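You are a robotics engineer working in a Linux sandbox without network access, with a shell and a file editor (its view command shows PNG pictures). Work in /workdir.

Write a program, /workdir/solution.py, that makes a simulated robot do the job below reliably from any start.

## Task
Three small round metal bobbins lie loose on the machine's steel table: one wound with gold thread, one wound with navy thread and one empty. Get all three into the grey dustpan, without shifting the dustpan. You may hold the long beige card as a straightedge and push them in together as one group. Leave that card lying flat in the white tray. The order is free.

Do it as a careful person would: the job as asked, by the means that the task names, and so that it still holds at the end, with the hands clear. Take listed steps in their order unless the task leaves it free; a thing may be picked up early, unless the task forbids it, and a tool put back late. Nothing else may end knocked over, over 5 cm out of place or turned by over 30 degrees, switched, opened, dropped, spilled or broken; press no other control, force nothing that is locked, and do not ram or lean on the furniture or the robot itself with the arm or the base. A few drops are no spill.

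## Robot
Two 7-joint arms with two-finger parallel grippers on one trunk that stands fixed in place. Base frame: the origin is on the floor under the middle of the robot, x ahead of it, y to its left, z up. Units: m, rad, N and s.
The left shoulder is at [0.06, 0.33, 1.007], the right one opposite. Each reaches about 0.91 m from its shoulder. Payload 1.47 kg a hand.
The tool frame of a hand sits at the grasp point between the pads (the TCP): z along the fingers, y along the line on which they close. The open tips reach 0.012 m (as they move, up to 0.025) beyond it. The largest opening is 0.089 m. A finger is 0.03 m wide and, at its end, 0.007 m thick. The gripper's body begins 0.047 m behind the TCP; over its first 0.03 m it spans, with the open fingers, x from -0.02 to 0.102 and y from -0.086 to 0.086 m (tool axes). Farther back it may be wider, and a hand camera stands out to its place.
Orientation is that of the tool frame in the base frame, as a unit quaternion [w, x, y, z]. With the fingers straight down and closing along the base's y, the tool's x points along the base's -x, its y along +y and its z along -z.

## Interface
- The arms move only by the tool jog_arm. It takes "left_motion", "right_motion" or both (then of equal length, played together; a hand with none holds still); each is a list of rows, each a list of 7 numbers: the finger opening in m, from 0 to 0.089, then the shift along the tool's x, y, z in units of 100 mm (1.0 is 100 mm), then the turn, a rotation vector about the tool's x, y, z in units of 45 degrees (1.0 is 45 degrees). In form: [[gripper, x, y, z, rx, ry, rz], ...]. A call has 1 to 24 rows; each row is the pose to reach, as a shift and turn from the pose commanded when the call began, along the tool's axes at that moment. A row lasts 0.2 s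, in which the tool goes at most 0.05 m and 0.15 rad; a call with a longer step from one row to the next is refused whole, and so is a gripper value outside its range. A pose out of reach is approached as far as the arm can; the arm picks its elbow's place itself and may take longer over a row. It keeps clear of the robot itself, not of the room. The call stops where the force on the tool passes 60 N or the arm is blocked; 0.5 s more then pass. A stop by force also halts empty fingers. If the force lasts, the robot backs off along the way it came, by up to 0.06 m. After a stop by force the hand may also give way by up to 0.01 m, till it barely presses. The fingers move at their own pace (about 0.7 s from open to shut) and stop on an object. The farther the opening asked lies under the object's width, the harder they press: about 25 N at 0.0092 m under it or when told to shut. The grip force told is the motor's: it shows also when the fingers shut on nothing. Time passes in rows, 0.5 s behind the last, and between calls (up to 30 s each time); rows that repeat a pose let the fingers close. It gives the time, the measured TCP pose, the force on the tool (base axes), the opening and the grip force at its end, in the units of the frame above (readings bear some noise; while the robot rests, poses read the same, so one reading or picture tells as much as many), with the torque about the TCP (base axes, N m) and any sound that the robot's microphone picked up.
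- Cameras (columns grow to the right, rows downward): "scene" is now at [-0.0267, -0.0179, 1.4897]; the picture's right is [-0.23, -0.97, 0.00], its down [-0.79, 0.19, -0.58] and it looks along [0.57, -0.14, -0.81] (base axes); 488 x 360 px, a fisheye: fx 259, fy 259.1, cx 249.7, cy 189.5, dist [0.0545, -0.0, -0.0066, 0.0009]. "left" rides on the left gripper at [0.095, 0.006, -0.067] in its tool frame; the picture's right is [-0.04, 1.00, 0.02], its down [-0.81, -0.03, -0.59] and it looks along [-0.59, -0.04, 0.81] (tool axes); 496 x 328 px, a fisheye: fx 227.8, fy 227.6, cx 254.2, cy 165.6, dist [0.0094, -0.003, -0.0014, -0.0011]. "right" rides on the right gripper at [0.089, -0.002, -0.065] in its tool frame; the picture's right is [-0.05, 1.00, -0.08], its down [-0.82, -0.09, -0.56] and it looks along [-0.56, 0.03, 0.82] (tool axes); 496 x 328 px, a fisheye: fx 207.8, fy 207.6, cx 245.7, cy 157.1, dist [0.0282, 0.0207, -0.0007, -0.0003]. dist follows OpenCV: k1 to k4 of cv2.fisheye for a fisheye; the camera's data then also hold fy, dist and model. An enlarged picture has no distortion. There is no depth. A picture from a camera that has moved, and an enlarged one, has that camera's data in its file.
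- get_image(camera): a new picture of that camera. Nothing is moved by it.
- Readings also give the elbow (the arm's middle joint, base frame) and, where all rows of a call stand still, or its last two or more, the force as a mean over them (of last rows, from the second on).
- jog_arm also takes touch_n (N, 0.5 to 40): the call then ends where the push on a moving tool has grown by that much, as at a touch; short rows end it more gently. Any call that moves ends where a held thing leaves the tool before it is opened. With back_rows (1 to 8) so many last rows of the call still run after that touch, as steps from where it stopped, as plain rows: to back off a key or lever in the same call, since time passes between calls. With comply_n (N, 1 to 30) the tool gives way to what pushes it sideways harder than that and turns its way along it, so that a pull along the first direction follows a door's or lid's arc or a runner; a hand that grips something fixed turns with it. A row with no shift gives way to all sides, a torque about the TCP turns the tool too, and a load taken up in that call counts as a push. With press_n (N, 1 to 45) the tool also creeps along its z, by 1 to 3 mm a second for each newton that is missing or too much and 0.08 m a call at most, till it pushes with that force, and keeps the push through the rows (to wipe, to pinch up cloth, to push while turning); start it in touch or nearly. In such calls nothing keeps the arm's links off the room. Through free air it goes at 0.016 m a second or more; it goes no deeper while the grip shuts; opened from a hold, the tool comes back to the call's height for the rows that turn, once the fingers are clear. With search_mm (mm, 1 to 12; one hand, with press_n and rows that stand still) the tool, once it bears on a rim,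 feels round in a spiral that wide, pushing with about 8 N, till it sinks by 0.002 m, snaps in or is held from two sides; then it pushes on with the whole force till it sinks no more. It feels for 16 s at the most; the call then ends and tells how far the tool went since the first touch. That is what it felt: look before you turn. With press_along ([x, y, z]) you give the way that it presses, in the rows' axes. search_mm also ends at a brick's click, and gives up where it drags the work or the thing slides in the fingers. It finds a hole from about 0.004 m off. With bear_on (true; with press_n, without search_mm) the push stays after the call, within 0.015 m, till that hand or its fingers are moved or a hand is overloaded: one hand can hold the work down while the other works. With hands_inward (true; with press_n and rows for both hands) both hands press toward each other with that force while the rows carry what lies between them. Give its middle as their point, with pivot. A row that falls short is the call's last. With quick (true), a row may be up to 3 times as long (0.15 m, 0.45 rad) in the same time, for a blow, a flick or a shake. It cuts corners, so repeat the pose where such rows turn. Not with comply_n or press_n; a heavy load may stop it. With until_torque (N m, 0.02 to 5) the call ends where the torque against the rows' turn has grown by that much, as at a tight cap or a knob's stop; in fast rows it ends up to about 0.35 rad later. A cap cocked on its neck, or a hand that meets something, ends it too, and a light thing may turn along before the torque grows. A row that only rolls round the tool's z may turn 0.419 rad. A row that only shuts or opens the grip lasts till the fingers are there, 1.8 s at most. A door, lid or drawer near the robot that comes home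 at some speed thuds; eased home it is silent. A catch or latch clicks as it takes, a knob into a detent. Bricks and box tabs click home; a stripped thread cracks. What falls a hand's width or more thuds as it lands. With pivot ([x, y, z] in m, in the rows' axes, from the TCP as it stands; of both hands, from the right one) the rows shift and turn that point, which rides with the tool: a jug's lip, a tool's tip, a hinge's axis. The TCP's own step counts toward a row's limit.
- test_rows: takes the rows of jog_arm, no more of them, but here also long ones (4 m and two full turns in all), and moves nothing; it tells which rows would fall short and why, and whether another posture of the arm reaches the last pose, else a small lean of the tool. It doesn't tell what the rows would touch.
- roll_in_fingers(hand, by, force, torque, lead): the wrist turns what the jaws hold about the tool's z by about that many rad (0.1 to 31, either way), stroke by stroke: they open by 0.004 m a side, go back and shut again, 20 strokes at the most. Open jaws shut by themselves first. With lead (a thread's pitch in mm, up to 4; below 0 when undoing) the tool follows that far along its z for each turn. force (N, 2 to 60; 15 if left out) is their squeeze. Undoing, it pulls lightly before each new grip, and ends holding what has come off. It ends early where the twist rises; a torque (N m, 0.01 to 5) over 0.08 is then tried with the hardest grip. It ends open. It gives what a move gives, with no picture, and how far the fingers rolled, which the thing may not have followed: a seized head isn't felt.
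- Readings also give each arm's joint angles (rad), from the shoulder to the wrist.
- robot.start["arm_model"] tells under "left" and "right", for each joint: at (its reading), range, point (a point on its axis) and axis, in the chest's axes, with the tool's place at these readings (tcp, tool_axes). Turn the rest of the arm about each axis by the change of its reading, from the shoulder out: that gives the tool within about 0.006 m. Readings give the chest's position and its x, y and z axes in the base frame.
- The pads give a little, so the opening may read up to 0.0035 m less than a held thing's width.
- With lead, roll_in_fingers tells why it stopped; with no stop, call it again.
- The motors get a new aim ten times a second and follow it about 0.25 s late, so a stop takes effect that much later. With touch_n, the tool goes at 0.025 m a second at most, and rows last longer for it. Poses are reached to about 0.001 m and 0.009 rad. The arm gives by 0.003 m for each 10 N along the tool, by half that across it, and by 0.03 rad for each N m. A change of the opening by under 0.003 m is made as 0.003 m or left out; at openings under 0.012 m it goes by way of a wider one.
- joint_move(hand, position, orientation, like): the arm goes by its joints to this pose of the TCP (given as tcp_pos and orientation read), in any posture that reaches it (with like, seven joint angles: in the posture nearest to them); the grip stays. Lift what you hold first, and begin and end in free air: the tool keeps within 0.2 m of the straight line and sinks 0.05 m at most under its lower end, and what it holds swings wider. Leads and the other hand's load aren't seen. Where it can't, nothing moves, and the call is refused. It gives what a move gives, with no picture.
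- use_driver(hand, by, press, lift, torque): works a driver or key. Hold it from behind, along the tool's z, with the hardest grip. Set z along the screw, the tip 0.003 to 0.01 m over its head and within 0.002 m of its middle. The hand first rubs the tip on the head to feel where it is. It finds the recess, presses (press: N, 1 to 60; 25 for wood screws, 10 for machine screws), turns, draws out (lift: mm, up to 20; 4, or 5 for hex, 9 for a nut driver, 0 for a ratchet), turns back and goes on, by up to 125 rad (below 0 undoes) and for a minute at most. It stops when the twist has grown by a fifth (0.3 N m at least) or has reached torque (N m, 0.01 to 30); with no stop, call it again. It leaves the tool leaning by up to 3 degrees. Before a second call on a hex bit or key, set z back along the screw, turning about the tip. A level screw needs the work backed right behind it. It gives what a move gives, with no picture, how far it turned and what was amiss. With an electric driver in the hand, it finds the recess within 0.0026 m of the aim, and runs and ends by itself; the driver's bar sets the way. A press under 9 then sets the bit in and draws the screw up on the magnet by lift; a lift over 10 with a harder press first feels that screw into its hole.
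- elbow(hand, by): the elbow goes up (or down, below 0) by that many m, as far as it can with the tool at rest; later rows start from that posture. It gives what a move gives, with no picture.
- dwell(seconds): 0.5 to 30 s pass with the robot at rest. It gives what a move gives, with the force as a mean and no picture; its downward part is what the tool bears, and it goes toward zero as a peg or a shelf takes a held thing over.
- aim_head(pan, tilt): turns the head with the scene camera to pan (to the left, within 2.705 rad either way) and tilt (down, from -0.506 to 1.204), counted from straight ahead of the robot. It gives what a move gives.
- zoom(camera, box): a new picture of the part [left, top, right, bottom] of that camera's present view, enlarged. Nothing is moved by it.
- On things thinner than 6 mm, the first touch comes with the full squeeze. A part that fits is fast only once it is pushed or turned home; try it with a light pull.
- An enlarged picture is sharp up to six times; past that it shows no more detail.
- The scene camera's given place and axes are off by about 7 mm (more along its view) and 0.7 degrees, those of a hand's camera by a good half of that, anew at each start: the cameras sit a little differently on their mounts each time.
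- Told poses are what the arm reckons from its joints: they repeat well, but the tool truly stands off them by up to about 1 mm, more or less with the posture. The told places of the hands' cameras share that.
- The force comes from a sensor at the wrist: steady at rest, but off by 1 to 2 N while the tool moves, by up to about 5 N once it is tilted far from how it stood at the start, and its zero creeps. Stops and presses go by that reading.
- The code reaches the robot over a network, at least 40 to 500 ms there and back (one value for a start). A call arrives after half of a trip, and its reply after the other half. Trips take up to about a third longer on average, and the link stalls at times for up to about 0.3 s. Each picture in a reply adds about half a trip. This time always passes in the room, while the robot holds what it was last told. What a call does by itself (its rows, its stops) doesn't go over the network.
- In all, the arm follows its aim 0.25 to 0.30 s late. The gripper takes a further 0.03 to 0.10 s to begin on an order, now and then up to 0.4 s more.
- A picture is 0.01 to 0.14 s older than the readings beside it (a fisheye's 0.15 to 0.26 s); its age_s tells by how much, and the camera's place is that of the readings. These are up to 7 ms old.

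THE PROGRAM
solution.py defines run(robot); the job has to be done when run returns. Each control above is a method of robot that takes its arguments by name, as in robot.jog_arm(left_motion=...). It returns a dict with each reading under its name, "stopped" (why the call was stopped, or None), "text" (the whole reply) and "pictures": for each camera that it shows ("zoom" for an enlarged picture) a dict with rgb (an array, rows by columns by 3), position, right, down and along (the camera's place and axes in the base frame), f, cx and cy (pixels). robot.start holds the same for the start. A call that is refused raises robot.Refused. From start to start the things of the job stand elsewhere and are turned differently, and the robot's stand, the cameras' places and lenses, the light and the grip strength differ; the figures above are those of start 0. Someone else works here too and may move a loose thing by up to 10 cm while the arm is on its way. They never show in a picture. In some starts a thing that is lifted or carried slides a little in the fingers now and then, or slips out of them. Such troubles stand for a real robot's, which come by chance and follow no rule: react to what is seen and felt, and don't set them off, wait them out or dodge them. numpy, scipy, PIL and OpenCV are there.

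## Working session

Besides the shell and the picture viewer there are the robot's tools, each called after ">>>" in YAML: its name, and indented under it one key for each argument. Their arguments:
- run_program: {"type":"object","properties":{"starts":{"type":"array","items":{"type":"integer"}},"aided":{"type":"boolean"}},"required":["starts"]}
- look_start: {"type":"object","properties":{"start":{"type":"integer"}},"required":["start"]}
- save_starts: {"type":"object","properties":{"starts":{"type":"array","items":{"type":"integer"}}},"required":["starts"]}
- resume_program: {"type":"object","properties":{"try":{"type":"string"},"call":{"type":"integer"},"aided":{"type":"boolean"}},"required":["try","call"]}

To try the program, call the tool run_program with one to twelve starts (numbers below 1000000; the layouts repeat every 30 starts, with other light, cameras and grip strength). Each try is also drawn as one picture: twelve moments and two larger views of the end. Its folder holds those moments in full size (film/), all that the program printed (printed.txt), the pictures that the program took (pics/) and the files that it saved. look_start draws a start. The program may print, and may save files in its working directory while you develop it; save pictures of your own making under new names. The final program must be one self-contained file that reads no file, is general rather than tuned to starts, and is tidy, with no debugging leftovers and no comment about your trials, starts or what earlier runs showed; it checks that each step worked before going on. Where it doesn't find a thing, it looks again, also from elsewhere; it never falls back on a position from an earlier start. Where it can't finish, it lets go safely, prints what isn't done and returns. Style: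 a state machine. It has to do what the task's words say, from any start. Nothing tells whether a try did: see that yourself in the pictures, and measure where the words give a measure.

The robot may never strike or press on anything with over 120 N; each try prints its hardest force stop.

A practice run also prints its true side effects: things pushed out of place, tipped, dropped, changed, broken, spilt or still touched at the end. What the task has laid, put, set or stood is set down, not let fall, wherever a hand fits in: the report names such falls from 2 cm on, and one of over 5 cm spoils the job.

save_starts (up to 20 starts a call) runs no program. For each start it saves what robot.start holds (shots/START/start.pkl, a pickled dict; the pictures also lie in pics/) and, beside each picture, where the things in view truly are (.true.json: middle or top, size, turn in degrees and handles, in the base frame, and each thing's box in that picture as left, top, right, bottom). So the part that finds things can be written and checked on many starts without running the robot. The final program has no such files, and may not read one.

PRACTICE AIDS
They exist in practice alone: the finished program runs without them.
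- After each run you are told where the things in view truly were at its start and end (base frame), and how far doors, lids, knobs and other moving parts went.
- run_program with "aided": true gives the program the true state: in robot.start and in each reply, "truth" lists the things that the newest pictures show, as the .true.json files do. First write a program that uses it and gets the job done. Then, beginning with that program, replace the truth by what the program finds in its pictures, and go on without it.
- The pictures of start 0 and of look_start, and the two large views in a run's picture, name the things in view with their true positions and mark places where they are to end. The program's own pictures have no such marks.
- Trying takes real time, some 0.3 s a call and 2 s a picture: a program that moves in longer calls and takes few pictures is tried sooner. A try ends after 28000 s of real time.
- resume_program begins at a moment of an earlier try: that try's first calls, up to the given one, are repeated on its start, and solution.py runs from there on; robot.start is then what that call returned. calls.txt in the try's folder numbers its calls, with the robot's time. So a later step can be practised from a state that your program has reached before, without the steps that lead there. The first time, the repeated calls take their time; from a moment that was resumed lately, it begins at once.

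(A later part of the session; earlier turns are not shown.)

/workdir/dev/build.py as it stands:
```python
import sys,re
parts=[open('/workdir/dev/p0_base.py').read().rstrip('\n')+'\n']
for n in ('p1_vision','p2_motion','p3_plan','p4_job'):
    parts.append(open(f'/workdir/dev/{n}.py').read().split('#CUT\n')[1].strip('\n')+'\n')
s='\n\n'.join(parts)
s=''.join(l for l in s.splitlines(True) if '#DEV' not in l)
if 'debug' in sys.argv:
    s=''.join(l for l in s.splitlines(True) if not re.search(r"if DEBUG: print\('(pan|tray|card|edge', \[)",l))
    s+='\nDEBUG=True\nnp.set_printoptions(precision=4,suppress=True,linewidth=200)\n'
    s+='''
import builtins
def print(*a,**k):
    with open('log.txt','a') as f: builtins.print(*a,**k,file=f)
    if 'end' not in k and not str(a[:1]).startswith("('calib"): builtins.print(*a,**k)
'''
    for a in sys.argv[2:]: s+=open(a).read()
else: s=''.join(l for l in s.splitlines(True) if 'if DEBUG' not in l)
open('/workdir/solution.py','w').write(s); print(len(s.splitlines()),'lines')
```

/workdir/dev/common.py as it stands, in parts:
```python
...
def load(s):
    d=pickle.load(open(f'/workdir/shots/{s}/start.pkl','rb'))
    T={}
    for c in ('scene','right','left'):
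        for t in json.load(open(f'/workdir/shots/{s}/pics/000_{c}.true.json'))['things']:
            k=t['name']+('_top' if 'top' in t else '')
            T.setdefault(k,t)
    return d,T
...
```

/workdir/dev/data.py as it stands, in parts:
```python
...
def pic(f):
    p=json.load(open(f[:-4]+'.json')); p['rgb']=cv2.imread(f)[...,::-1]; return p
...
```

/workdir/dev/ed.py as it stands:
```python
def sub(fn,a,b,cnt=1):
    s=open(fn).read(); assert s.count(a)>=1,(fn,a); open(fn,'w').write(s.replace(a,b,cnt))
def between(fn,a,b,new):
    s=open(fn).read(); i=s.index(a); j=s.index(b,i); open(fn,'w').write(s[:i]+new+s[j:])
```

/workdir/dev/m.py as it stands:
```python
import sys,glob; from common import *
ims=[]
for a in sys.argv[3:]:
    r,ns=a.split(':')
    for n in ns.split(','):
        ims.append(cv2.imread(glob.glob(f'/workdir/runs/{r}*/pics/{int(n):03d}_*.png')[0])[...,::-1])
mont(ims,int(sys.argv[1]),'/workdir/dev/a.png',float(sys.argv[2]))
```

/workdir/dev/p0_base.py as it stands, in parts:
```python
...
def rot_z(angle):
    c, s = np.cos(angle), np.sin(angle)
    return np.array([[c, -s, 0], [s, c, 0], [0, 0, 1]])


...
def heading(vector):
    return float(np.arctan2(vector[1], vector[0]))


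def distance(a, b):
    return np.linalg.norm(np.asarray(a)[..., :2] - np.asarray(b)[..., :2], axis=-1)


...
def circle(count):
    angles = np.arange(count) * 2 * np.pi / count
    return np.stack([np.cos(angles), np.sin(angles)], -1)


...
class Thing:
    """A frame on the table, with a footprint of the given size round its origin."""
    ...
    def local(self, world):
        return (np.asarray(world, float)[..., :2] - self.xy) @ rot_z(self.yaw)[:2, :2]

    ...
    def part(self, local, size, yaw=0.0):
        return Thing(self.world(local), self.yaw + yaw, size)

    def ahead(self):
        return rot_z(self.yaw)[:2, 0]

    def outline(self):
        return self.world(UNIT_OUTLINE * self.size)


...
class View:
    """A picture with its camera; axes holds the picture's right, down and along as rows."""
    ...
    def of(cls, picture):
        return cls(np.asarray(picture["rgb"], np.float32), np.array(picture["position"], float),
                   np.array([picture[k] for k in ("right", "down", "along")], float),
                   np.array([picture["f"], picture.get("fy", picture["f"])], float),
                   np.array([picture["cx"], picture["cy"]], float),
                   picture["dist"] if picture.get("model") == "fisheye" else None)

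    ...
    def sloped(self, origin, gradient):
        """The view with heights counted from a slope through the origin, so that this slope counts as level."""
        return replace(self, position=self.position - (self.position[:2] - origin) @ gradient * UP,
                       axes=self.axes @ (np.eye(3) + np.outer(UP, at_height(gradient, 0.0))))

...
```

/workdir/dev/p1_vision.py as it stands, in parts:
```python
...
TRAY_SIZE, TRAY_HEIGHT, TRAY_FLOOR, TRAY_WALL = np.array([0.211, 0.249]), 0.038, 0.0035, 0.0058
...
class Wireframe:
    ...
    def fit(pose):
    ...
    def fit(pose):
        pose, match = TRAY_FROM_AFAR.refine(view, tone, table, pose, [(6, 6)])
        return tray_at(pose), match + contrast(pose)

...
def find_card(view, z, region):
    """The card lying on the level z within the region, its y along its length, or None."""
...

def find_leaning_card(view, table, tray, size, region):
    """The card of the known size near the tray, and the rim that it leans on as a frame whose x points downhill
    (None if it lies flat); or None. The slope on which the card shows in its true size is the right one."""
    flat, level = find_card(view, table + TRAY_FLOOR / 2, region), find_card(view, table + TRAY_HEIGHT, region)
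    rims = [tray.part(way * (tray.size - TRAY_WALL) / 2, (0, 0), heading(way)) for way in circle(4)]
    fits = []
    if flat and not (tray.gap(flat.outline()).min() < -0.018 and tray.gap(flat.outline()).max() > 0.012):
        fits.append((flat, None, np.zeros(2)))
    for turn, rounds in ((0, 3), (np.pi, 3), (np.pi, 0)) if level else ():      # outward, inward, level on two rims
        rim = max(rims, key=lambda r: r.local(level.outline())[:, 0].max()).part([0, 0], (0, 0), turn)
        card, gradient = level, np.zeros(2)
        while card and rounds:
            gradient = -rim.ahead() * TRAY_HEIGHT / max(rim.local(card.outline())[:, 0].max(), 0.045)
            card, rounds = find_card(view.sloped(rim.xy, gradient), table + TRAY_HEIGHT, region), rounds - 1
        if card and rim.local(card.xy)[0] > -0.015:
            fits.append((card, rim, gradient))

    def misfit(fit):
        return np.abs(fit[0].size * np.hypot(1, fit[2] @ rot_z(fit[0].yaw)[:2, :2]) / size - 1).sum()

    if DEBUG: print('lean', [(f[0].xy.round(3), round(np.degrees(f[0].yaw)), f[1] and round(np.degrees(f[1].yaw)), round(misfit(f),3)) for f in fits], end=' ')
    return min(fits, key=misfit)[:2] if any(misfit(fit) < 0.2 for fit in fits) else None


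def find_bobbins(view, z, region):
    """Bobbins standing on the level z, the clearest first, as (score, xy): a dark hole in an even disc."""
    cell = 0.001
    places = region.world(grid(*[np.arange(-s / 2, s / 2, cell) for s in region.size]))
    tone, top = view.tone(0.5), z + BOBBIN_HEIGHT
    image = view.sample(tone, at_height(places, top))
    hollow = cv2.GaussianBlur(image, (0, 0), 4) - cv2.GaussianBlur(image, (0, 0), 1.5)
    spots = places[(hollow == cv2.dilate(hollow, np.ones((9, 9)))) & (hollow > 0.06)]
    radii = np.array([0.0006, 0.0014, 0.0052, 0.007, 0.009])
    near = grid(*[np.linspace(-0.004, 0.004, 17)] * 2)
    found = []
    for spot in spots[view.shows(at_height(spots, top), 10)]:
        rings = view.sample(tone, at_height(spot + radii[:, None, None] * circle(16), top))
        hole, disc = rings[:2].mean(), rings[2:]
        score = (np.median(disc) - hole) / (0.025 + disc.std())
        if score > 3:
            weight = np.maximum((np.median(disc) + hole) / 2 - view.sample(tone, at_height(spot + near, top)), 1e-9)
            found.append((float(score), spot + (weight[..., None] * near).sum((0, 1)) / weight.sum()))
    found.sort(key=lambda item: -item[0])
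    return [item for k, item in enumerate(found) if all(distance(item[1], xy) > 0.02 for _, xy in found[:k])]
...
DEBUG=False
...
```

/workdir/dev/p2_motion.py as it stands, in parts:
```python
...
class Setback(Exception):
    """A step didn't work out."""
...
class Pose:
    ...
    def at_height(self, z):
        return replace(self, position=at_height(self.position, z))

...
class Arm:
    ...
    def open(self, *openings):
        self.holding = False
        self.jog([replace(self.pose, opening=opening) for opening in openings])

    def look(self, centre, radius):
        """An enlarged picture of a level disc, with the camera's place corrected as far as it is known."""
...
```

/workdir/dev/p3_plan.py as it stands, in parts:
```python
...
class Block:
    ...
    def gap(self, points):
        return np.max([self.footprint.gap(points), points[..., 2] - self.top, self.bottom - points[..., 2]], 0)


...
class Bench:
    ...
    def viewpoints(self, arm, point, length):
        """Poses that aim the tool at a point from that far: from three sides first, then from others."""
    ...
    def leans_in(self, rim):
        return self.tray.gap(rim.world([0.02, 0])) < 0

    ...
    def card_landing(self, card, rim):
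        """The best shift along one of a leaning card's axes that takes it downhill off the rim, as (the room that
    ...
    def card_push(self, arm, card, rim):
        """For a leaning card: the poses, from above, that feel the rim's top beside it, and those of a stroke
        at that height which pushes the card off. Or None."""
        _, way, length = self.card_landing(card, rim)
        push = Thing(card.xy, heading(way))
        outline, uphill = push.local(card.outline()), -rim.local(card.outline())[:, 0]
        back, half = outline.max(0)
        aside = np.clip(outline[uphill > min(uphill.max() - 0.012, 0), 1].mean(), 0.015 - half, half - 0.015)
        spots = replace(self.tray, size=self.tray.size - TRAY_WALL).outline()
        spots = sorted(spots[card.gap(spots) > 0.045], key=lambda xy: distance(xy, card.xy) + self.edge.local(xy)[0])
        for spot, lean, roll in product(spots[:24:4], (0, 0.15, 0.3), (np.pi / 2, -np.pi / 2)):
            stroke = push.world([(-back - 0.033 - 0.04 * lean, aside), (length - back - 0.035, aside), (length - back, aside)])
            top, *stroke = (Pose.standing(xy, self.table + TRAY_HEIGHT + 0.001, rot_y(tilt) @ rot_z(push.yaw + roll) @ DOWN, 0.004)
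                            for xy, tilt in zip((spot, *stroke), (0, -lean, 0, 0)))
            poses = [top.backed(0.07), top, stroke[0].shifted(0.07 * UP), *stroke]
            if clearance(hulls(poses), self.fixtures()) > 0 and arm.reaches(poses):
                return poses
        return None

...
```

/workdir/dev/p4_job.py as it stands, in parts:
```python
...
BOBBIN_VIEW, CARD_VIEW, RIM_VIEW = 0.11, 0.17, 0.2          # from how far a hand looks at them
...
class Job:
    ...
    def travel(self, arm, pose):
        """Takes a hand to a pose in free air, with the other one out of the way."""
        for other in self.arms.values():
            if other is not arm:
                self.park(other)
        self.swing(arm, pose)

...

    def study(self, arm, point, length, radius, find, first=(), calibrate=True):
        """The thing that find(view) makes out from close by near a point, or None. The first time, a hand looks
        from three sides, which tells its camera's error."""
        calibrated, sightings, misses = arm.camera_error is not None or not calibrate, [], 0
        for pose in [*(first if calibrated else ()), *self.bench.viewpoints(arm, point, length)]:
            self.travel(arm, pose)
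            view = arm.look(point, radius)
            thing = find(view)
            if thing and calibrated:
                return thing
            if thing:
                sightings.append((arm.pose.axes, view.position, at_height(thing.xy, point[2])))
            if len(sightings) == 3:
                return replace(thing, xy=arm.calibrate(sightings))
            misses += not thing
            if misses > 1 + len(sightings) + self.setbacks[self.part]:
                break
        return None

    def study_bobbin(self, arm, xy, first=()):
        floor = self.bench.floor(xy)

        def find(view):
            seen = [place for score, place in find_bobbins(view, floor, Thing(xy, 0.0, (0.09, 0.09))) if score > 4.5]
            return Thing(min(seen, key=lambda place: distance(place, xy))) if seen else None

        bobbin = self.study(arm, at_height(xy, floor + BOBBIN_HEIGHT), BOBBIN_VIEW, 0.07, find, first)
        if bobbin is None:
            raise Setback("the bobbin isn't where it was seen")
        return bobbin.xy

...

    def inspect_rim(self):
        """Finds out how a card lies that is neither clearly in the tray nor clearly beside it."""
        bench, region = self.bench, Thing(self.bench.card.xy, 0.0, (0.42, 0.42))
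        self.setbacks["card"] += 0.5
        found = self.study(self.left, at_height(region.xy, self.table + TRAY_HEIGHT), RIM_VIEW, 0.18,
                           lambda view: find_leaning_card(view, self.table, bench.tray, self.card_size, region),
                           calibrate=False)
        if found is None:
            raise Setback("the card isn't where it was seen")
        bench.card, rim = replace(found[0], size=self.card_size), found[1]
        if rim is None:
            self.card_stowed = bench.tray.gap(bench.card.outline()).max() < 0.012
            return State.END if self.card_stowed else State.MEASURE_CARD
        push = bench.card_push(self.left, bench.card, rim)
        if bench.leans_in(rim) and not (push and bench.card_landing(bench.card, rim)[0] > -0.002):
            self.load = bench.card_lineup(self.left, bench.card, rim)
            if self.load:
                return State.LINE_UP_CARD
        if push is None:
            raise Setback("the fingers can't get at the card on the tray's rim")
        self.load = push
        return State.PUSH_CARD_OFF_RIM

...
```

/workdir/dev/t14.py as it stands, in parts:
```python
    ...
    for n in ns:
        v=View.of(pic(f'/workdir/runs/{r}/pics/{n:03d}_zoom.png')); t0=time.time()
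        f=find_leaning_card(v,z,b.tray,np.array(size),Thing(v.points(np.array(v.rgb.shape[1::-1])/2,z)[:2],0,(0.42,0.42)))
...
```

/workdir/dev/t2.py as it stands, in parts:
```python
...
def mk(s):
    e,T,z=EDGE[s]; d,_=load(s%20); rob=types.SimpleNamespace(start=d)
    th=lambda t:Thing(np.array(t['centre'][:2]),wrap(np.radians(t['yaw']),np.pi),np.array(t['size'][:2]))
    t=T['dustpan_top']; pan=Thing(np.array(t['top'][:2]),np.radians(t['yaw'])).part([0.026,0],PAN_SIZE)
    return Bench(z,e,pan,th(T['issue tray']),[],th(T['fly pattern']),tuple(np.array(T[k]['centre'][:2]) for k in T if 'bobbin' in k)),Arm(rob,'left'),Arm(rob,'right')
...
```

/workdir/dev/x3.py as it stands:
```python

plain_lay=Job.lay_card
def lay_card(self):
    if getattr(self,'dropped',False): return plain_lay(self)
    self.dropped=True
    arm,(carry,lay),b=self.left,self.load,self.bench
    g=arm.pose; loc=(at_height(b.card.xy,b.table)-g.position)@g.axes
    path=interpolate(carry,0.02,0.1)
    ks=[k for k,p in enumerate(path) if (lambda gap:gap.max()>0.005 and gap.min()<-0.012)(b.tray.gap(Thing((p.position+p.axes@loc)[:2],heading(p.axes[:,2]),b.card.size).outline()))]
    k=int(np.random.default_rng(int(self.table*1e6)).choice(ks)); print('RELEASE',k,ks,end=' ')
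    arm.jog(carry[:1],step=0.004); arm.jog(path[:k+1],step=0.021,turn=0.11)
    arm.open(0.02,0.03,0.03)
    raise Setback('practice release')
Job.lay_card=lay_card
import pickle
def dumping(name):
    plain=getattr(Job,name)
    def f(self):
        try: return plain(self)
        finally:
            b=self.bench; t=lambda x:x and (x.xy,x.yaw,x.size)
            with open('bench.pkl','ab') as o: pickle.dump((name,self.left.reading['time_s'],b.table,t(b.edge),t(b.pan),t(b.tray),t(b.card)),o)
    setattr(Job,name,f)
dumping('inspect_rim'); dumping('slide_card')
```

View /workdir/dev/a.png

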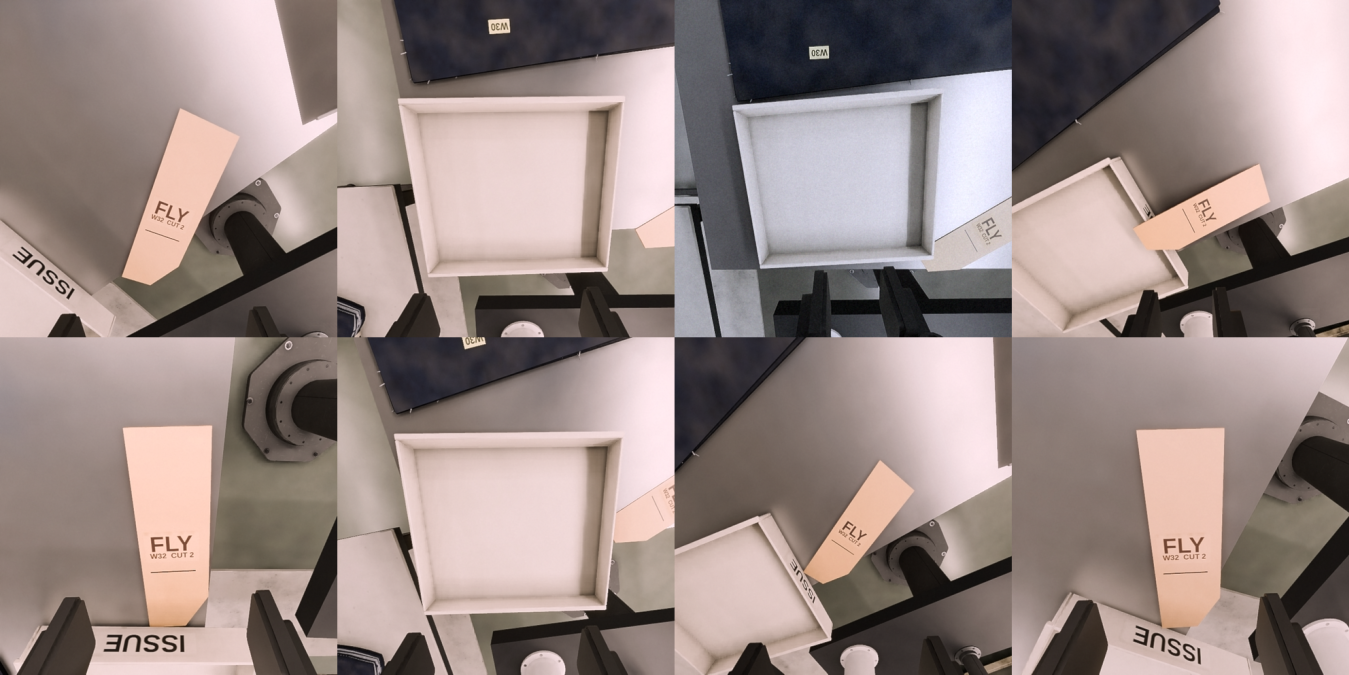

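```bash
cd /workdir/dev && export OMP_NUM_THREADS=1 && sed -i "s#{r}\*/pics#{r}/pics#" m.py && python3 - <<'E'
from ed import *
between('p1_vision.py','def find_leaning_card','def find_bobbins','''def find_leaning_card(views, table, tray, size, region):
    """The card of the known size near the tray, and the rim that it leans on as a frame whose x points downhill
    (None if it lies flat); or None. On the right slope, all views show it in its true size and in one place."""
    view, top = views[0], table + TRAY_HEIGHT
    flat, level = find_card(view, table + TRAY_FLOOR / 2, region), find_card(view, top, region)
    rims = [tray.part(way * (tray.size - TRAY_WALL) / 2, (0, 0), heading(way)) for way in circle(4)]
    fits = []

    def consider(card, rim, z, gradient):
        misfit = np.abs(card.size * np.hypot(1, gradient @ rot_z(card.yaw)[:2, :2]) / size - 1).sum()
        for other in views[1:]:
            again = find_card(other.sloped((rim or card).xy, gradient), z, region)
            misfit += min(8 * np.abs(card.gap(again.outline())).max(), 0.2) if again else 0.2
        fits.append((misfit, card, rim))

    if flat and not (tray.gap(flat.outline()).min() < -0.018 and tray.gap(flat.outline()).max() > 0.012):
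        consider(flat, None, table + TRAY_FLOOR / 2, np.zeros(2))
    for turn, rounds in ((0, 3), (np.pi, 3), (np.pi, 0)) if level else ():      # outward, inward, level on two rims
        rim = max(rims, key=lambda r: r.local(level.outline())[:, 0].max()).part([0, 0], (0, 0), turn)
        card, gradient = level, np.zeros(2)
        while card and rounds:
            gradient = -rim.ahead() * TRAY_HEIGHT / max(rim.local(card.outline())[:, 0].max(), 0.045)
            card, rounds = find_card(view.sloped(rim.xy, gradient), top, region), rounds - 1
        if card and rim.local(card.xy)[0] > -0.015:
            consider(card, rim, top, gradient)
    if DEBUG: print('lean', [(f[1].xy.round(3), round(np.degrees(f[1].yaw)), f[2] and round(np.degrees(f[2].yaw)), round(f[0],3)) for f in fits], end=' ')
    misfit, *found = min(fits, key=lambda fit: fit[0], default=[1.0])
    return found if misfit < 0.3 else None


''')
between('p4_job.py','    def inspect_rim','        bench.card, rim = replace','''    def inspect_rim(self):
        """Finds out from two sides how a card lies that is neither clearly in the tray nor clearly beside it."""
        bench, region, views = self.bench, Thing(self.bench.card.xy, 0.0, (0.42, 0.42)), []
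        point = at_height(region.xy, self.table + TRAY_HEIGHT)
        self.setbacks["card"] += 0.5
        for pose in bench.viewpoints(self.left, point, RIM_VIEW):
            self.travel(self.left, pose)
            view = self.left.look(point, 0.18)
            views += [view] if find_card(view, point[2], region) else []
            if len(views) == 2:
                break
        found = views and find_leaning_card(views, self.table, bench.tray, self.card_size, region)
        if not found:
            raise Setback("the card isn't where it was seen")
''')
sub('p4_job.py','first=(), calibrate=True):','first=()):')
sub('p4_job.py','arm.camera_error is not None or not calibrate, [], 0','arm.camera_error is not None, [], 0')
sub('p3_plan.py','''        spots = sorted(spots[card.gap(spots) > 0.045], key=lambda xy: distance(xy, card.xy) + self.edge.local(xy)[0])
''','''        spots = spots[(card.gap(spots) > 0.045) & (self.edge.local(spots)[:, 0] > 0.02)]    # with the table under them
        spots = sorted(spots, key=lambda xy: distance(xy, card.xy) + self.edge.local(xy)[0])
''')
E
cat > t24.py <<'E'
from t2 import *
import p1_vision,re,glob
p1_vision.DEBUG=True
def recs(r):
    f=open(f'/workdir/runs/{r}/bench.pkl','rb'); o=[]
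    try:
        while 1: o.append(pickle.load(f))
    except EOFError: return o
for r,pairs in (('028_start136',[(185,183),(206,204),(226,224)]),('025_start115',[(176,174)])):
    rs=[x for x in recs(r) if x[0]=='inspect_rim']
    for x,(a,b_) in zip(rs,pairs):
        z=x[2]; tray=Thing(*x[5]); vs=[View.of(pic(f'/workdir/runs/{r}/pics/{n:03d}_zoom.png')) for n in (a,b_)]
        t0=time.time(); f=find_leaning_card(vs,z,tray,np.array(x[6][2]),Thing(x[6][0],0,(0.42,0.42))); print('\n',r,round(time.time()-t0,1))
        b,L,R=mk(int(r.split('start')[1])%30+30); b.table=z; b.edge=Thing(*x[3]); b.pan=Thing(*x[4]); b.tray=tray; b.bobbins=()
        c=replace(f[0],size=np.array(x[6][2]))
        if f[1]:
            p=b.card_push(L,c,f[1]); print(b.leans_in(f[1]),b.card_landing(c,f[1]),p and b.edge.local(p[1].position))
E
python3 t24.py
```

```text
lean [(array([0.506, 0.178]), -8, -86, np.float64(0.217)), (array([0.504, 0.198]), 3, 94, np.float64(0.073)), (array([0.505, 0.189]), -2, 94, np.float64(0.231))] 
 028_start136 2.8
True (np.float64(0.01910126270080822), array([-0.058,  0.998]), np.float64(0.08987372991917798)) [0.023 0.397]
lean [(array([0.506, 0.146]), -9, -87, np.float64(0.351)), (array([0.5  , 0.167]), 2, 93, np.float64(0.074)), (array([0.501, 0.157]), -3, 93, np.float64(0.233))] 
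 028_start136 2.7
True (np.float64(0.019095709786771345), array([-0.037,  0.999]), np.float64(0.09042902132286552)) [0.021 0.366]
lean [(array([0.499, 0.108]), -9, -87, np.float64(0.373)), (array([0.493, 0.129]), 2, 93, np.float64(0.08)), (array([0.493, 0.119]), -3, 93, np.float64(0.277))] 
 028_start136 2.7
True (np.float64(0.019102572199152065), array([-0.031,  1.   ]), np.float64(0.08974278008479357)) [0.028 0.329]
lean [(array([0.485, 0.27 ]), 55, 97, np.float64(0.275)), (array([0.495, 0.265]), 52, 97, np.float64(0.162))] 
 025_start115 2.5Traceback (most recent call last):
  File "/workdir/dev/t24.py", line 14, in <module>
    b,L,R=mk(int(r.split('start')[1])%30+30); b.table=z; b.edge=Thing(*x[3]); b.pan=Thing(*x[4]); b.tray=tray; b.bobbins=()
          ~~^^^^^^^^^^^^^^^^^^^^^^^^^^^^^^^^
  File "/workdir/dev/t2.py", line 7, in mk
    e,T,z=EDGE[s]; d,_=load(s%20); rob=types.SimpleNamespace(start=d)
          ~~~~^^^
KeyError: 55
```

```bash
cd /workdir/dev && export OMP_NUM_THREADS=1 && python3 build.py debug x3.py
```

```text
1618 lines
```

>>> run_program:
  starts: [136,14,130,134,135,138,140,144,146,147,149,158]

```text
start 136: the program ran to its end; ended at 446 s after 197 calls; force stops 0; side effects: none; picture: runs/029_start136/film.png
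truly, at the start (base frame, m): full gold bobbin middle [0.495, -0.145, 0.929], turned -17.0 degrees; dustpan top [0.587, -0.49, 0.929], turned -88.0 degrees; empty bobbin middle [0.536, -0.187, 0.929], turned -39.0 degrees; full navy bobbin middle [0.601, 0.14, 0.929], turned 171.0 degrees; fly pattern middle [0.508, 0.011, 0.925], turned 180.0 degrees; issue tray top [0.519, 0.289, 0.927], turned -175.0 degrees; issue tray middle [0.519, 0.289, 0.942], turned -175.0 degrees
truly, at the end (base frame, m): full gold bobbin middle [0.635, -0.467, 0.933], turned -27.0 degrees; dustpan top [0.587, -0.49, 0.929], turned -88.0 degrees; empty bobbin middle [0.528, -0.474, 0.933], turned -54.0 degrees; full navy bobbin middle [0.577, -0.465, 0.932], turned 169.0 degrees; fly pattern middle [0.496, 0.279, 0.928], turned -170.0 degrees; issue tray top [0.519, 0.289, 0.927], turned -176.0 degrees; dustpan middle [0.586, -0.452, 0.955], turned -88.0 degrees
truly, parts that move: second pocket setter folder slides from 0 (shut) to 100 (open) mm: -0 at the start, -0 to -0 on the way, -0 at the end; second pocket setter start button slides from 0 (shut) to 5 (open) mm: -0 at the start, -0 to -0 on the way, -0 at the end; second pocket setter emergency stop slides from 0 (shut) to 13 (open) mm: 0 at the start, 0 to 0 on the way, 0 at the end; second pocket setter cupboard door turns from 0 (shut) to 100 (open) degrees: 0 at the start, 0 to 0 on the way, 0 at the end
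LAY_CARD: practice release
Done: the three bobbins are in the dustpan and the card lies flat in the tray.

start 14: the program ran to its end; ended at 609 s after 291 calls; force stops 0; side effects: none; picture: runs/029_start14/film.png
truly, at the start (base frame, m): full gold bobbin middle [0.678, -0.068, 0.929], turned -42.0 degrees; dustpan top [0.592, -0.236, 0.929], turned 83.0 degrees; empty bobbin middle [0.601, 0.076, 0.929], turned -90.0 degrees; full navy bobbin middle [0.535, 0.191, 0.929], turned -53.0 degrees; fly pattern middle [0.548, 0.006, 0.925], turned -98.0 degrees; issue tray top [0.506, 0.346, 0.927], turned 2.0 degrees; issue tray middle [0.506, 0.346, 0.944], turned 2.0 degrees; dustpan middle [0.587, -0.274, 0.956], turned 83.0 degrees
truly, at the end (base frame, m): full gold bobbin middle [0.643, -0.249, 0.933], turned -42.0 degrees; dustpan top [0.592, -0.236, 0.929], turned 83.0 degrees; empty bobbin middle [0.536, -0.24, 0.933], turned -90.0 degrees; full navy bobbin middle [0.593, -0.245, 0.933], turned -52.0 degrees; fly pattern middle [0.491, 0.107, 0.925], turned -175.0 degrees; issue tray top [0.506, 0.346, 0.927], turned 2.0 degrees; issue tray middle [0.506, 0.346, 0.944], turned 2.0 degrees
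truly, parts that move: second pocket setter folder slides from 0 (shut) to 100 (open) mm: -0 at the start, -0 to -0 on the way, -0 at the end; second pocket setter start button slides from 0 (shut) to 5 (open) mm: -0 at the start, -0 to -0 on the way, -0 at the end
SLIDE_CARD: the card isn't where it was seen
LAY_CARD: practice release
SLIDE_CARD: the card isn't where it was seen
SLIDE_CARD: the card isn't where it was seen
SLIDE_CARD: the card isn't where it was seen
SLIDE_CARD: the card isn't where it was seen
SLIDE_CARD: the card isn't where it was seen
SLIDE_CARD: the card isn't where it was seen
SLIDE_CARD: the card isn't where it was seen
SLIDE_CARD: the card isn't where it was seen
Not done: the card wasn't seen lying flat in the tray.

start 130: the program ran to its end; ended at 385 s after 190 calls; force stops 0; side effects: none; picture: runs/029_start130/film.png
truly, at the start (base frame, m): full gold bobbin middle [0.522, 0.076, 0.918], turned 93.0 degrees; dustpan top [0.571, -0.35, 0.918], turned 82.0 degrees; empty bobbin middle [0.667, -0.066, 0.918], turned -125.0 degrees; full navy bobbin middle [0.605, -0.042, 0.918], turned -172.0 degrees; fly pattern middle [0.552, -0.165, 0.914], turned -96.0 degrees; issue tray top [0.611, 0.234, 0.916], turned -4.0 degrees; dustpan middle [0.565, -0.387, 0.944], turned 82.0 degrees; issue tray middle [0.611, 0.234, 0.932], turned -4.0 degrees
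truly, at the end (base frame, m): full gold bobbin middle [0.564, -0.364, 0.922], turned 93.0 degrees; dustpan top [0.571, -0.35, 0.918], turned 82.0 degrees; empty bobbin middle [0.618, -0.368, 0.922], turned -124.0 degrees; full navy bobbin middle [0.511, -0.354, 0.922], turned -171.0 degrees; fly pattern middle [0.561, 0.223, 0.917], turned -3.0 degrees; issue tray top [0.611, 0.234, 0.916], turned -4.0 degrees
truly, parts that move: second pocket setter folder slides from 0 (shut) to 100 (open) mm: -0 at the start, -0 to -0 on the way, -0 at the end; second pocket setter start button slides from 0 (shut) to 5 (open) mm: -0 at the start, -0 to -0 on the way, -0 at the end; second pocket setter emergency stop slides from 0 (shut) to 13 (open) mm: 0 at the start, 0 to 0 on the way, 0 at the end
LAY_CARD: practice release
Done: the three bobbins are in the dustpan and the card lies flat in the tray.

start 134: the program ran to its end; ended at 476 s after 236 calls; force stops 0; side effects: none; picture: runs/029_start134/film.png
truly, at the start (base frame, m): full gold bobbin middle [0.678, -0.068, 0.929], turned -42.0 degrees; dustpan top [0.592, -0.236, 0.929], turned 83.0 degrees; empty bobbin middle [0.601, 0.076, 0.929], turned -90.0 degrees; full navy bobbin middle [0.535, 0.191, 0.929], turned -53.0 degrees; fly pattern middle [0.548, 0.006, 0.925], turned -98.0 degrees; issue tray top [0.506, 0.346, 0.927], turned 2.0 degrees; dustpan middle [0.587, -0.274, 0.956], turned 83.0 degrees; issue tray middle [0.506, 0.346, 0.944], turned 2.0 degrees
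truly, at the end (base frame, m): dustpan top [0.592, -0.236, 0.929], turned 83.0 degrees; empty bobbin middle [0.539, -0.236, 0.933], turned -90.0 degrees; full navy bobbin middle [0.596, -0.244, 0.933], turned -62.0 degrees; fly pattern middle [0.547, 0.347, 0.929], turned 179.0 degrees; issue tray top [0.506, 0.345, 0.927], turned 2.0 degrees; issue tray middle [0.506, 0.345, 0.944], turned 2.0 degrees
truly, parts that move: second pocket setter folder slides from 0 (shut) to 100 (open) mm: -0 at the start, -0 to -0 on the way, -0 at the end; second pocket setter start button slides from 0 (shut) to 5 (open) mm: -0 at the start, -0 to -0 on the way, -0 at the end
LAY_CARD: practice release
Done: the three bobbins are in the dustpan and the card lies flat in the tray.

start 135: the program ran to its end; ended at 297 s after 158 calls; force stops 0; side effects: none; picture: runs/029_start135/film.png
truly, at the start (base frame, m): full gold bobbin middle [0.635, -0.092, 0.933], turned 112.0 degrees; dustpan top [0.601, -0.343, 0.933], turned 87.0 degrees; empty bobbin middle [0.663, -0.064, 0.933], turned -20.0 degrees; full navy bobbin middle [0.614, -0.133, 0.933], turned 57.0 degrees; fly pattern middle [0.544, 0.01, 0.929], turned -3.0 degrees; issue tray top [0.606, 0.28, 0.931], turned -3.0 degrees; dustpan middle [0.599, -0.381, 0.959], turned 87.0 degrees; issue tray middle [0.606, 0.28, 0.947], turned -3.0 degrees
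truly, at the end (base frame, m): full gold bobbin middle [0.54, -0.351, 0.937], turned 112.0 degrees; dustpan top [0.601, -0.343, 0.933], turned 87.0 degrees; empty bobbin middle [0.594, -0.353, 0.937], turned -58.0 degrees; full navy bobbin middle [0.651, -0.354, 0.937], turned 57.0 degrees; fly pattern middle [0.606, 0.244, 0.932], turned 63.0 degrees; issue tray top [0.606, 0.28, 0.931], turned -3.0 degrees
truly, parts that move: second pocket setter folder slides from 0 (shut) to 100 (open) mm: -0 at the start, -0 to -0 on the way, -0 at the end; second pocket setter start button slides from 0 (shut) to 5 (open) mm: -0 at the start, -0 to -0 on the way, -0 at the end; second pocket setter emergency stop slides from 0 (shut) to 13 (open) mm: 0 at the start, 0 to 0 on the way, 0 at the end
LAY_CARD: practice release
Done: the three bobbins are in the dustpan and the card lies flat in the tray.

start 138: the program ran to its end; ended at 344 s after 167 calls; force stops 0; side effects: none; picture: runs/029_start138/film.png
truly, at the start (base frame, m): full gold bobbin middle [0.525, -0.18, 0.929], turned 0.0 degrees; dustpan top [0.482, -0.389, 0.929], turned 83.0 degrees; empty bobbin middle [0.438, -0.204, 0.929], turned -94.0 degrees; full navy bobbin middle [0.575, -0.184, 0.929], turned -21.0 degrees; fly pattern middle [0.517, -0.084, 0.925], turned -90.0 degrees; issue tray top [0.529, 0.202, 0.927], turned 1.0 degrees; issue tray middle [0.529, 0.202, 0.943], turned 1.0 degrees; dustpan middle [0.478, -0.427, 0.956], turned 83.0 degrees
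truly, at the end (base frame, m): full gold bobbin middle [0.425, -0.387, 0.933], turned -40.0 degrees; dustpan top [0.482, -0.389, 0.929], turned 83.0 degrees; empty bobbin middle [0.534, -0.403, 0.933], turned -94.0 degrees; full navy bobbin middle [0.478, -0.394, 0.933], turned -21.0 degrees; fly pattern middle [0.496, 0.193, 0.929], turned 0.0 degrees; issue tray top [0.529, 0.202, 0.927], turned 1.0 degrees; dustpan middle [0.478, -0.427, 0.956], turned 83.0 degrees
truly, parts that move: second pocket setter folder slides from 0 (shut) to 100 (open) mm: -0 at the start, -0 to -0 on the way, -0 at the end; second pocket setter start button slides from 0 (shut) to 5 (open) mm: -0 at the start, -0 to -0 on the way, -0 at the end
LAY_CARD: practice release
Done: the three bobbins are in the dustpan and the card lies flat in the tray.

start 140: the program ran to its end; ended at 395 s after 215 calls; force stops 0; side effects: none; picture: runs/029_start140/film.png
truly, at the start (base frame, m): full gold bobbin middle [0.592, 0.061, 0.918], turned 33.0 degrees; dustpan top [0.58, -0.274, 0.917], turned 79.0 degrees; empty bobbin middle [0.498, -0.067, 0.918], turned -171.0 degrees; full navy bobbin middle [0.568, -0.04, 0.918], turned -150.0 degrees; fly pattern middle [0.529, 0.063, 0.914], turned -4.0 degrees; issue tray top [0.574, 0.299, 0.915], turned 78.0 degrees; dustpan middle [0.573, -0.311, 0.944], turned 79.0 degrees
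truly, at the end (base frame, m): full gold bobbin middle [0.581, -0.285, 0.921], turned 40.0 degrees; dustpan top [0.581, -0.274, 0.917], turned 79.0 degrees; empty bobbin middle [0.637, -0.294, 0.921], turned -169.0 degrees; full navy bobbin middle [0.528, -0.272, 0.921], turned -158.0 degrees; fly pattern middle [0.58, 0.337, 0.917], turned 74.0 degrees; issue tray top [0.574, 0.299, 0.915], turned 78.0 degrees
truly, parts that move: second pocket setter folder slides from 0 (shut) to 100 (open) mm: -0 at the start, -0 to -0 on the way, -0 at the end; second pocket setter start button slides from 0 (shut) to 5 (open) mm: -0 at the start, -0 to -0 on the way, -0 at the end
LAY_CARD: practice release
Done: the three bobbins are in the dustpan and the card lies flat in the tray.

start 144: the program ran to its end; ended at 346 s after 185 calls; force stops 0; side effects: none; picture: runs/029_start144/film.png
truly, at the start (base frame, m): full gold bobbin middle [0.562, -0.19, 0.917], turned -18.0 degrees; dustpan top [0.566, -0.402, 0.917], turned 85.0 degrees; empty bobbin middle [0.637, -0.181, 0.917], turned -119.0 degrees; full navy bobbin middle [0.457, -0.171, 0.917], turned -155.0 degrees; fly pattern middle [0.504, -0.039, 0.913], turned -55.0 degrees; issue tray top [0.551, 0.195, 0.915], turned -90.0 degrees; issue tray middle [0.551, 0.195, 0.931], turned -90.0 degrees; dustpan middle [0.563, -0.439, 0.943], turned 85.0 degrees; back panel middle [0.82, 0.091, 0.916], turned 88.0 degrees; back panel middle [0.821, 0.09, 0.913], turned 87.0 degrees
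truly, at the end (base frame, m): full gold bobbin middle [0.62, -0.413, 0.921], turned 62.0 degrees; dustpan top [0.566, -0.402, 0.917], turned 85.0 degrees; empty bobbin middle [0.511, -0.403, 0.921], turned -164.0 degrees; full navy bobbin middle [0.563, -0.408, 0.921], turned 124.0 degrees; fly pattern middle [0.566, 0.159, 0.916], turned 75.0 degrees; issue tray top [0.551, 0.195, 0.915], turned -90.0 degrees; dustpan middle [0.563, -0.439, 0.943], turned 85.0 degrees
truly, parts that move: second pocket setter folder slides from 0 (shut) to 100 (open) mm: -0 at the start, -0 to -0 on the way, -0 at the end; second pocket setter start button slides from 0 (shut) to 5 (open) mm: -0 at the start, -0 to -0 on the way, -0 at the end; second pocket setter emergency stop slides from 0 (shut) to 13 (open) mm: 0 at the start, 0 to 0 on the way, 0 at the end
LAY_CARD: practice release
Done: the three bobbins are in the dustpan and the card lies flat in the tray.

start 146: the program ran to its end; ended at 591 s after 273 calls; force stops 0; side effects: none; picture: runs/029_start146/film.png
truly, at the start (base frame, m): full gold bobbin middle [0.63, 0.133, 0.931], turned 156.0 degrees; dustpan top [0.612, -0.288, 0.93], turned 91.0 degrees; empty bobbin middle [0.523, -0.035, 0.931], turned 136.0 degrees; full navy bobbin middle [0.667, 0.093, 0.931], turned -15.0 degrees; fly pattern middle [0.554, 0.092, 0.927], turned -179.0 degrees; issue tray top [0.533, 0.345, 0.929], turned 13.0 degrees; dustpan middle [0.613, -0.326, 0.957], turned 91.0 degrees; issue tray middle [0.533, 0.345, 0.945], turned 13.0 degrees
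truly, at the end (base frame, m): full gold bobbin middle [0.621, -0.308, 0.934], turned 155.0 degrees; dustpan top [0.614, -0.292, 0.93], turned 92.0 degrees; empty bobbin middle [0.679, -0.3, 0.934], turned 136.0 degrees; full navy bobbin middle [0.56, -0.305, 0.934], turned -17.0 degrees; fly pattern middle [0.511, 0.149, 0.927], turned 124.0 degrees; issue tray top [0.533, 0.345, 0.929], turned 13.0 degrees; issue tray middle [0.533, 0.345, 0.945], turned 13.0 degrees
truly, parts that move: second pocket setter folder slides from 0 (shut) to 100 (open) mm: -0 at the start, -0 to -0 on the way, -0 at the end; second pocket setter start button slides from 0 (shut) to 5 (open) mm: -0 at the start, -0 to -0 on the way, -0 at the end; second pocket setter emergency stop slides from 0 (shut) to 13 (open) mm: 0 at the start, 0 to 0 on the way, 0 at the end
LAY_CARD: practice release
SLIDE_CARD: there is no free way for the card to the table's edge
SLIDE_CARD: there is no free way for the card to the table's edge
SLIDE_CARD: there is no free way for the card to the table's edge
SLIDE_CARD: there is no free way for the card to the table's edge
SLIDE_CARD: there is no free way for the card to the table's edge
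SLIDE_CARD: there is no free way for the card to the table's edge
Not done: the card wasn't seen lying flat in the tray.

start 147: the program ran to its end; ended at 405 s after 229 calls; force stops 0; side effects: none; picture: runs/029_start147/film.png
truly, at the start (base frame, m): full gold bobbin middle [0.71, -0.148, 0.934], turned -28.0 degrees; dustpan top [0.561, -0.311, 0.934], turned 105.0 degrees; empty bobbin middle [0.789, -0.111, 0.934], turned -60.0 degrees; full navy bobbin middle [0.7, -0.078, 0.934], turned -136.0 degrees; fly pattern middle [0.61, 0.047, 0.93], turned -120.0 degrees; issue tray top [0.606, 0.306, 0.932], turned -10.0 degrees; dustpan middle [0.571, -0.348, 0.961], turned 105.0 degrees; issue tray middle [0.606, 0.306, 0.947], turned -10.0 degrees
truly, at the end (base frame, m): full gold bobbin middle [0.616, -0.302, 0.938], turned -67.0 degrees; dustpan top [0.562, -0.311, 0.934], turned 105.0 degrees; empty bobbin middle [0.564, -0.315, 0.938], turned -101.0 degrees; full navy bobbin middle [0.508, -0.33, 0.938], turned -134.0 degrees; fly pattern middle [0.644, 0.298, 0.934], turned 166.0 degrees; issue tray top [0.606, 0.306, 0.932], turned -10.0 degrees
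truly, parts that move: second pocket setter folder slides from 0 (shut) to 100 (open) mm: -0 at the start, -0 to -0 on the way, -0 at the end
LAY_CARD: practice release
Done: the three bobbins are in the dustpan and the card lies flat in the tray.

start 149: the program ran to its end; ended at 349 s after 179 calls; force stops 0; side effects: none; picture: runs/029_start149/film.png
truly, at the start (base frame, m): full gold bobbin middle [0.571, 0.087, 0.927], turned 127.0 degrees; dustpan top [0.543, -0.289, 0.927], turned 95.0 degrees; empty bobbin middle [0.459, -0.087, 0.927], turned -165.0 degrees; full navy bobbin middle [0.635, -0.021, 0.927], turned -68.0 degrees; fly pattern middle [0.475, 0.015, 0.923], turned -148.0 degrees; issue tray top [0.499, 0.325, 0.925], turned 2.0 degrees; dustpan middle [0.546, -0.327, 0.954], turned 95.0 degrees; issue tray middle [0.499, 0.325, 0.941], turned 2.0 degrees
truly, at the end (base frame, m): full gold bobbin middle [0.548, -0.293, 0.931], turned 127.0 degrees; dustpan top [0.543, -0.289, 0.927], turned 95.0 degrees; empty bobbin middle [0.598, -0.288, 0.931], turned -126.0 degrees; full navy bobbin middle [0.494, -0.298, 0.931], turned -110.0 degrees; fly pattern middle [0.466, 0.306, 0.927], turned -177.0 degrees; issue tray top [0.499, 0.323, 0.925], turned 2.0 degrees; issue tray middle [0.499, 0.323, 0.941], turned 2.0 degrees
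truly, parts that move: second pocket setter folder slides from 0 (shut) to 100 (open) mm: -0 at the start, -0 to -0 on the way, -0 at the end; second pocket setter start button slides from 0 (shut) to 5 (open) mm: -0 at the start, -0 to -0 on the way, -0 at the end; second pocket setter emergency stop slides from 0 (shut) to 13 (open) mm: 0 at the start, 0 to 0 on the way, 0 at the end
LAY_CARD: practice release
Done: the three bobbins are in the dustpan and the card lies flat in the tray.

start 158: the program ran to its end; ended at 356 s after 189 calls; force stops 0; side effects: none; picture: runs/029_start158/film.png
truly, at the start (base frame, m): full gold bobbin middle [0.506, 0.041, 0.93], turned -21.0 degrees; dustpan top [0.583, -0.372, 0.93], turned 82.0 degrees; empty bobbin middle [0.632, -0.132, 0.93], turned 120.0 degrees; full navy bobbin middle [0.498, -0.119, 0.93], turned -7.0 degrees; fly pattern middle [0.553, -0.058, 0.926], turned -5.0 degrees; issue tray top [0.608, 0.228, 0.928], turned 86.0 degrees; issue tray middle [0.608, 0.228, 0.944], turned 86.0 degrees; dustpan middle [0.578, -0.41, 0.956], turned 82.0 degrees
truly, at the end (base frame, m): full gold bobbin middle [0.575, -0.378, 0.934], turned 15.0 degrees; dustpan top [0.583, -0.372, 0.93], turned 82.0 degrees; empty bobbin middle [0.632, -0.384, 0.934], turned 120.0 degrees; full navy bobbin middle [0.525, -0.371, 0.934], turned -8.0 degrees; fly pattern middle [0.606, 0.3, 0.93], turned 82.0 degrees; issue tray top [0.602, 0.263, 0.928], turned 85.0 degrees
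truly, parts that move: second pocket setter folder slides from 0 (shut) to 100 (open) mm: -0 at the start, -0 to -0 on the way, -0 at the end; second pocket setter start button slides from 0 (shut) to 5 (open) mm: -0 at the start, -0 to -0 on the way, -0 at the end; second pocket setter emergency stop slides from 0 (shut) to 13 (open) mm: 0 at the start, 0 to 0 on the way, 0 at the end
LAY_CARD: practice release
Done: the three bobbins are in the dustpan and the card lies flat in the tray.
```

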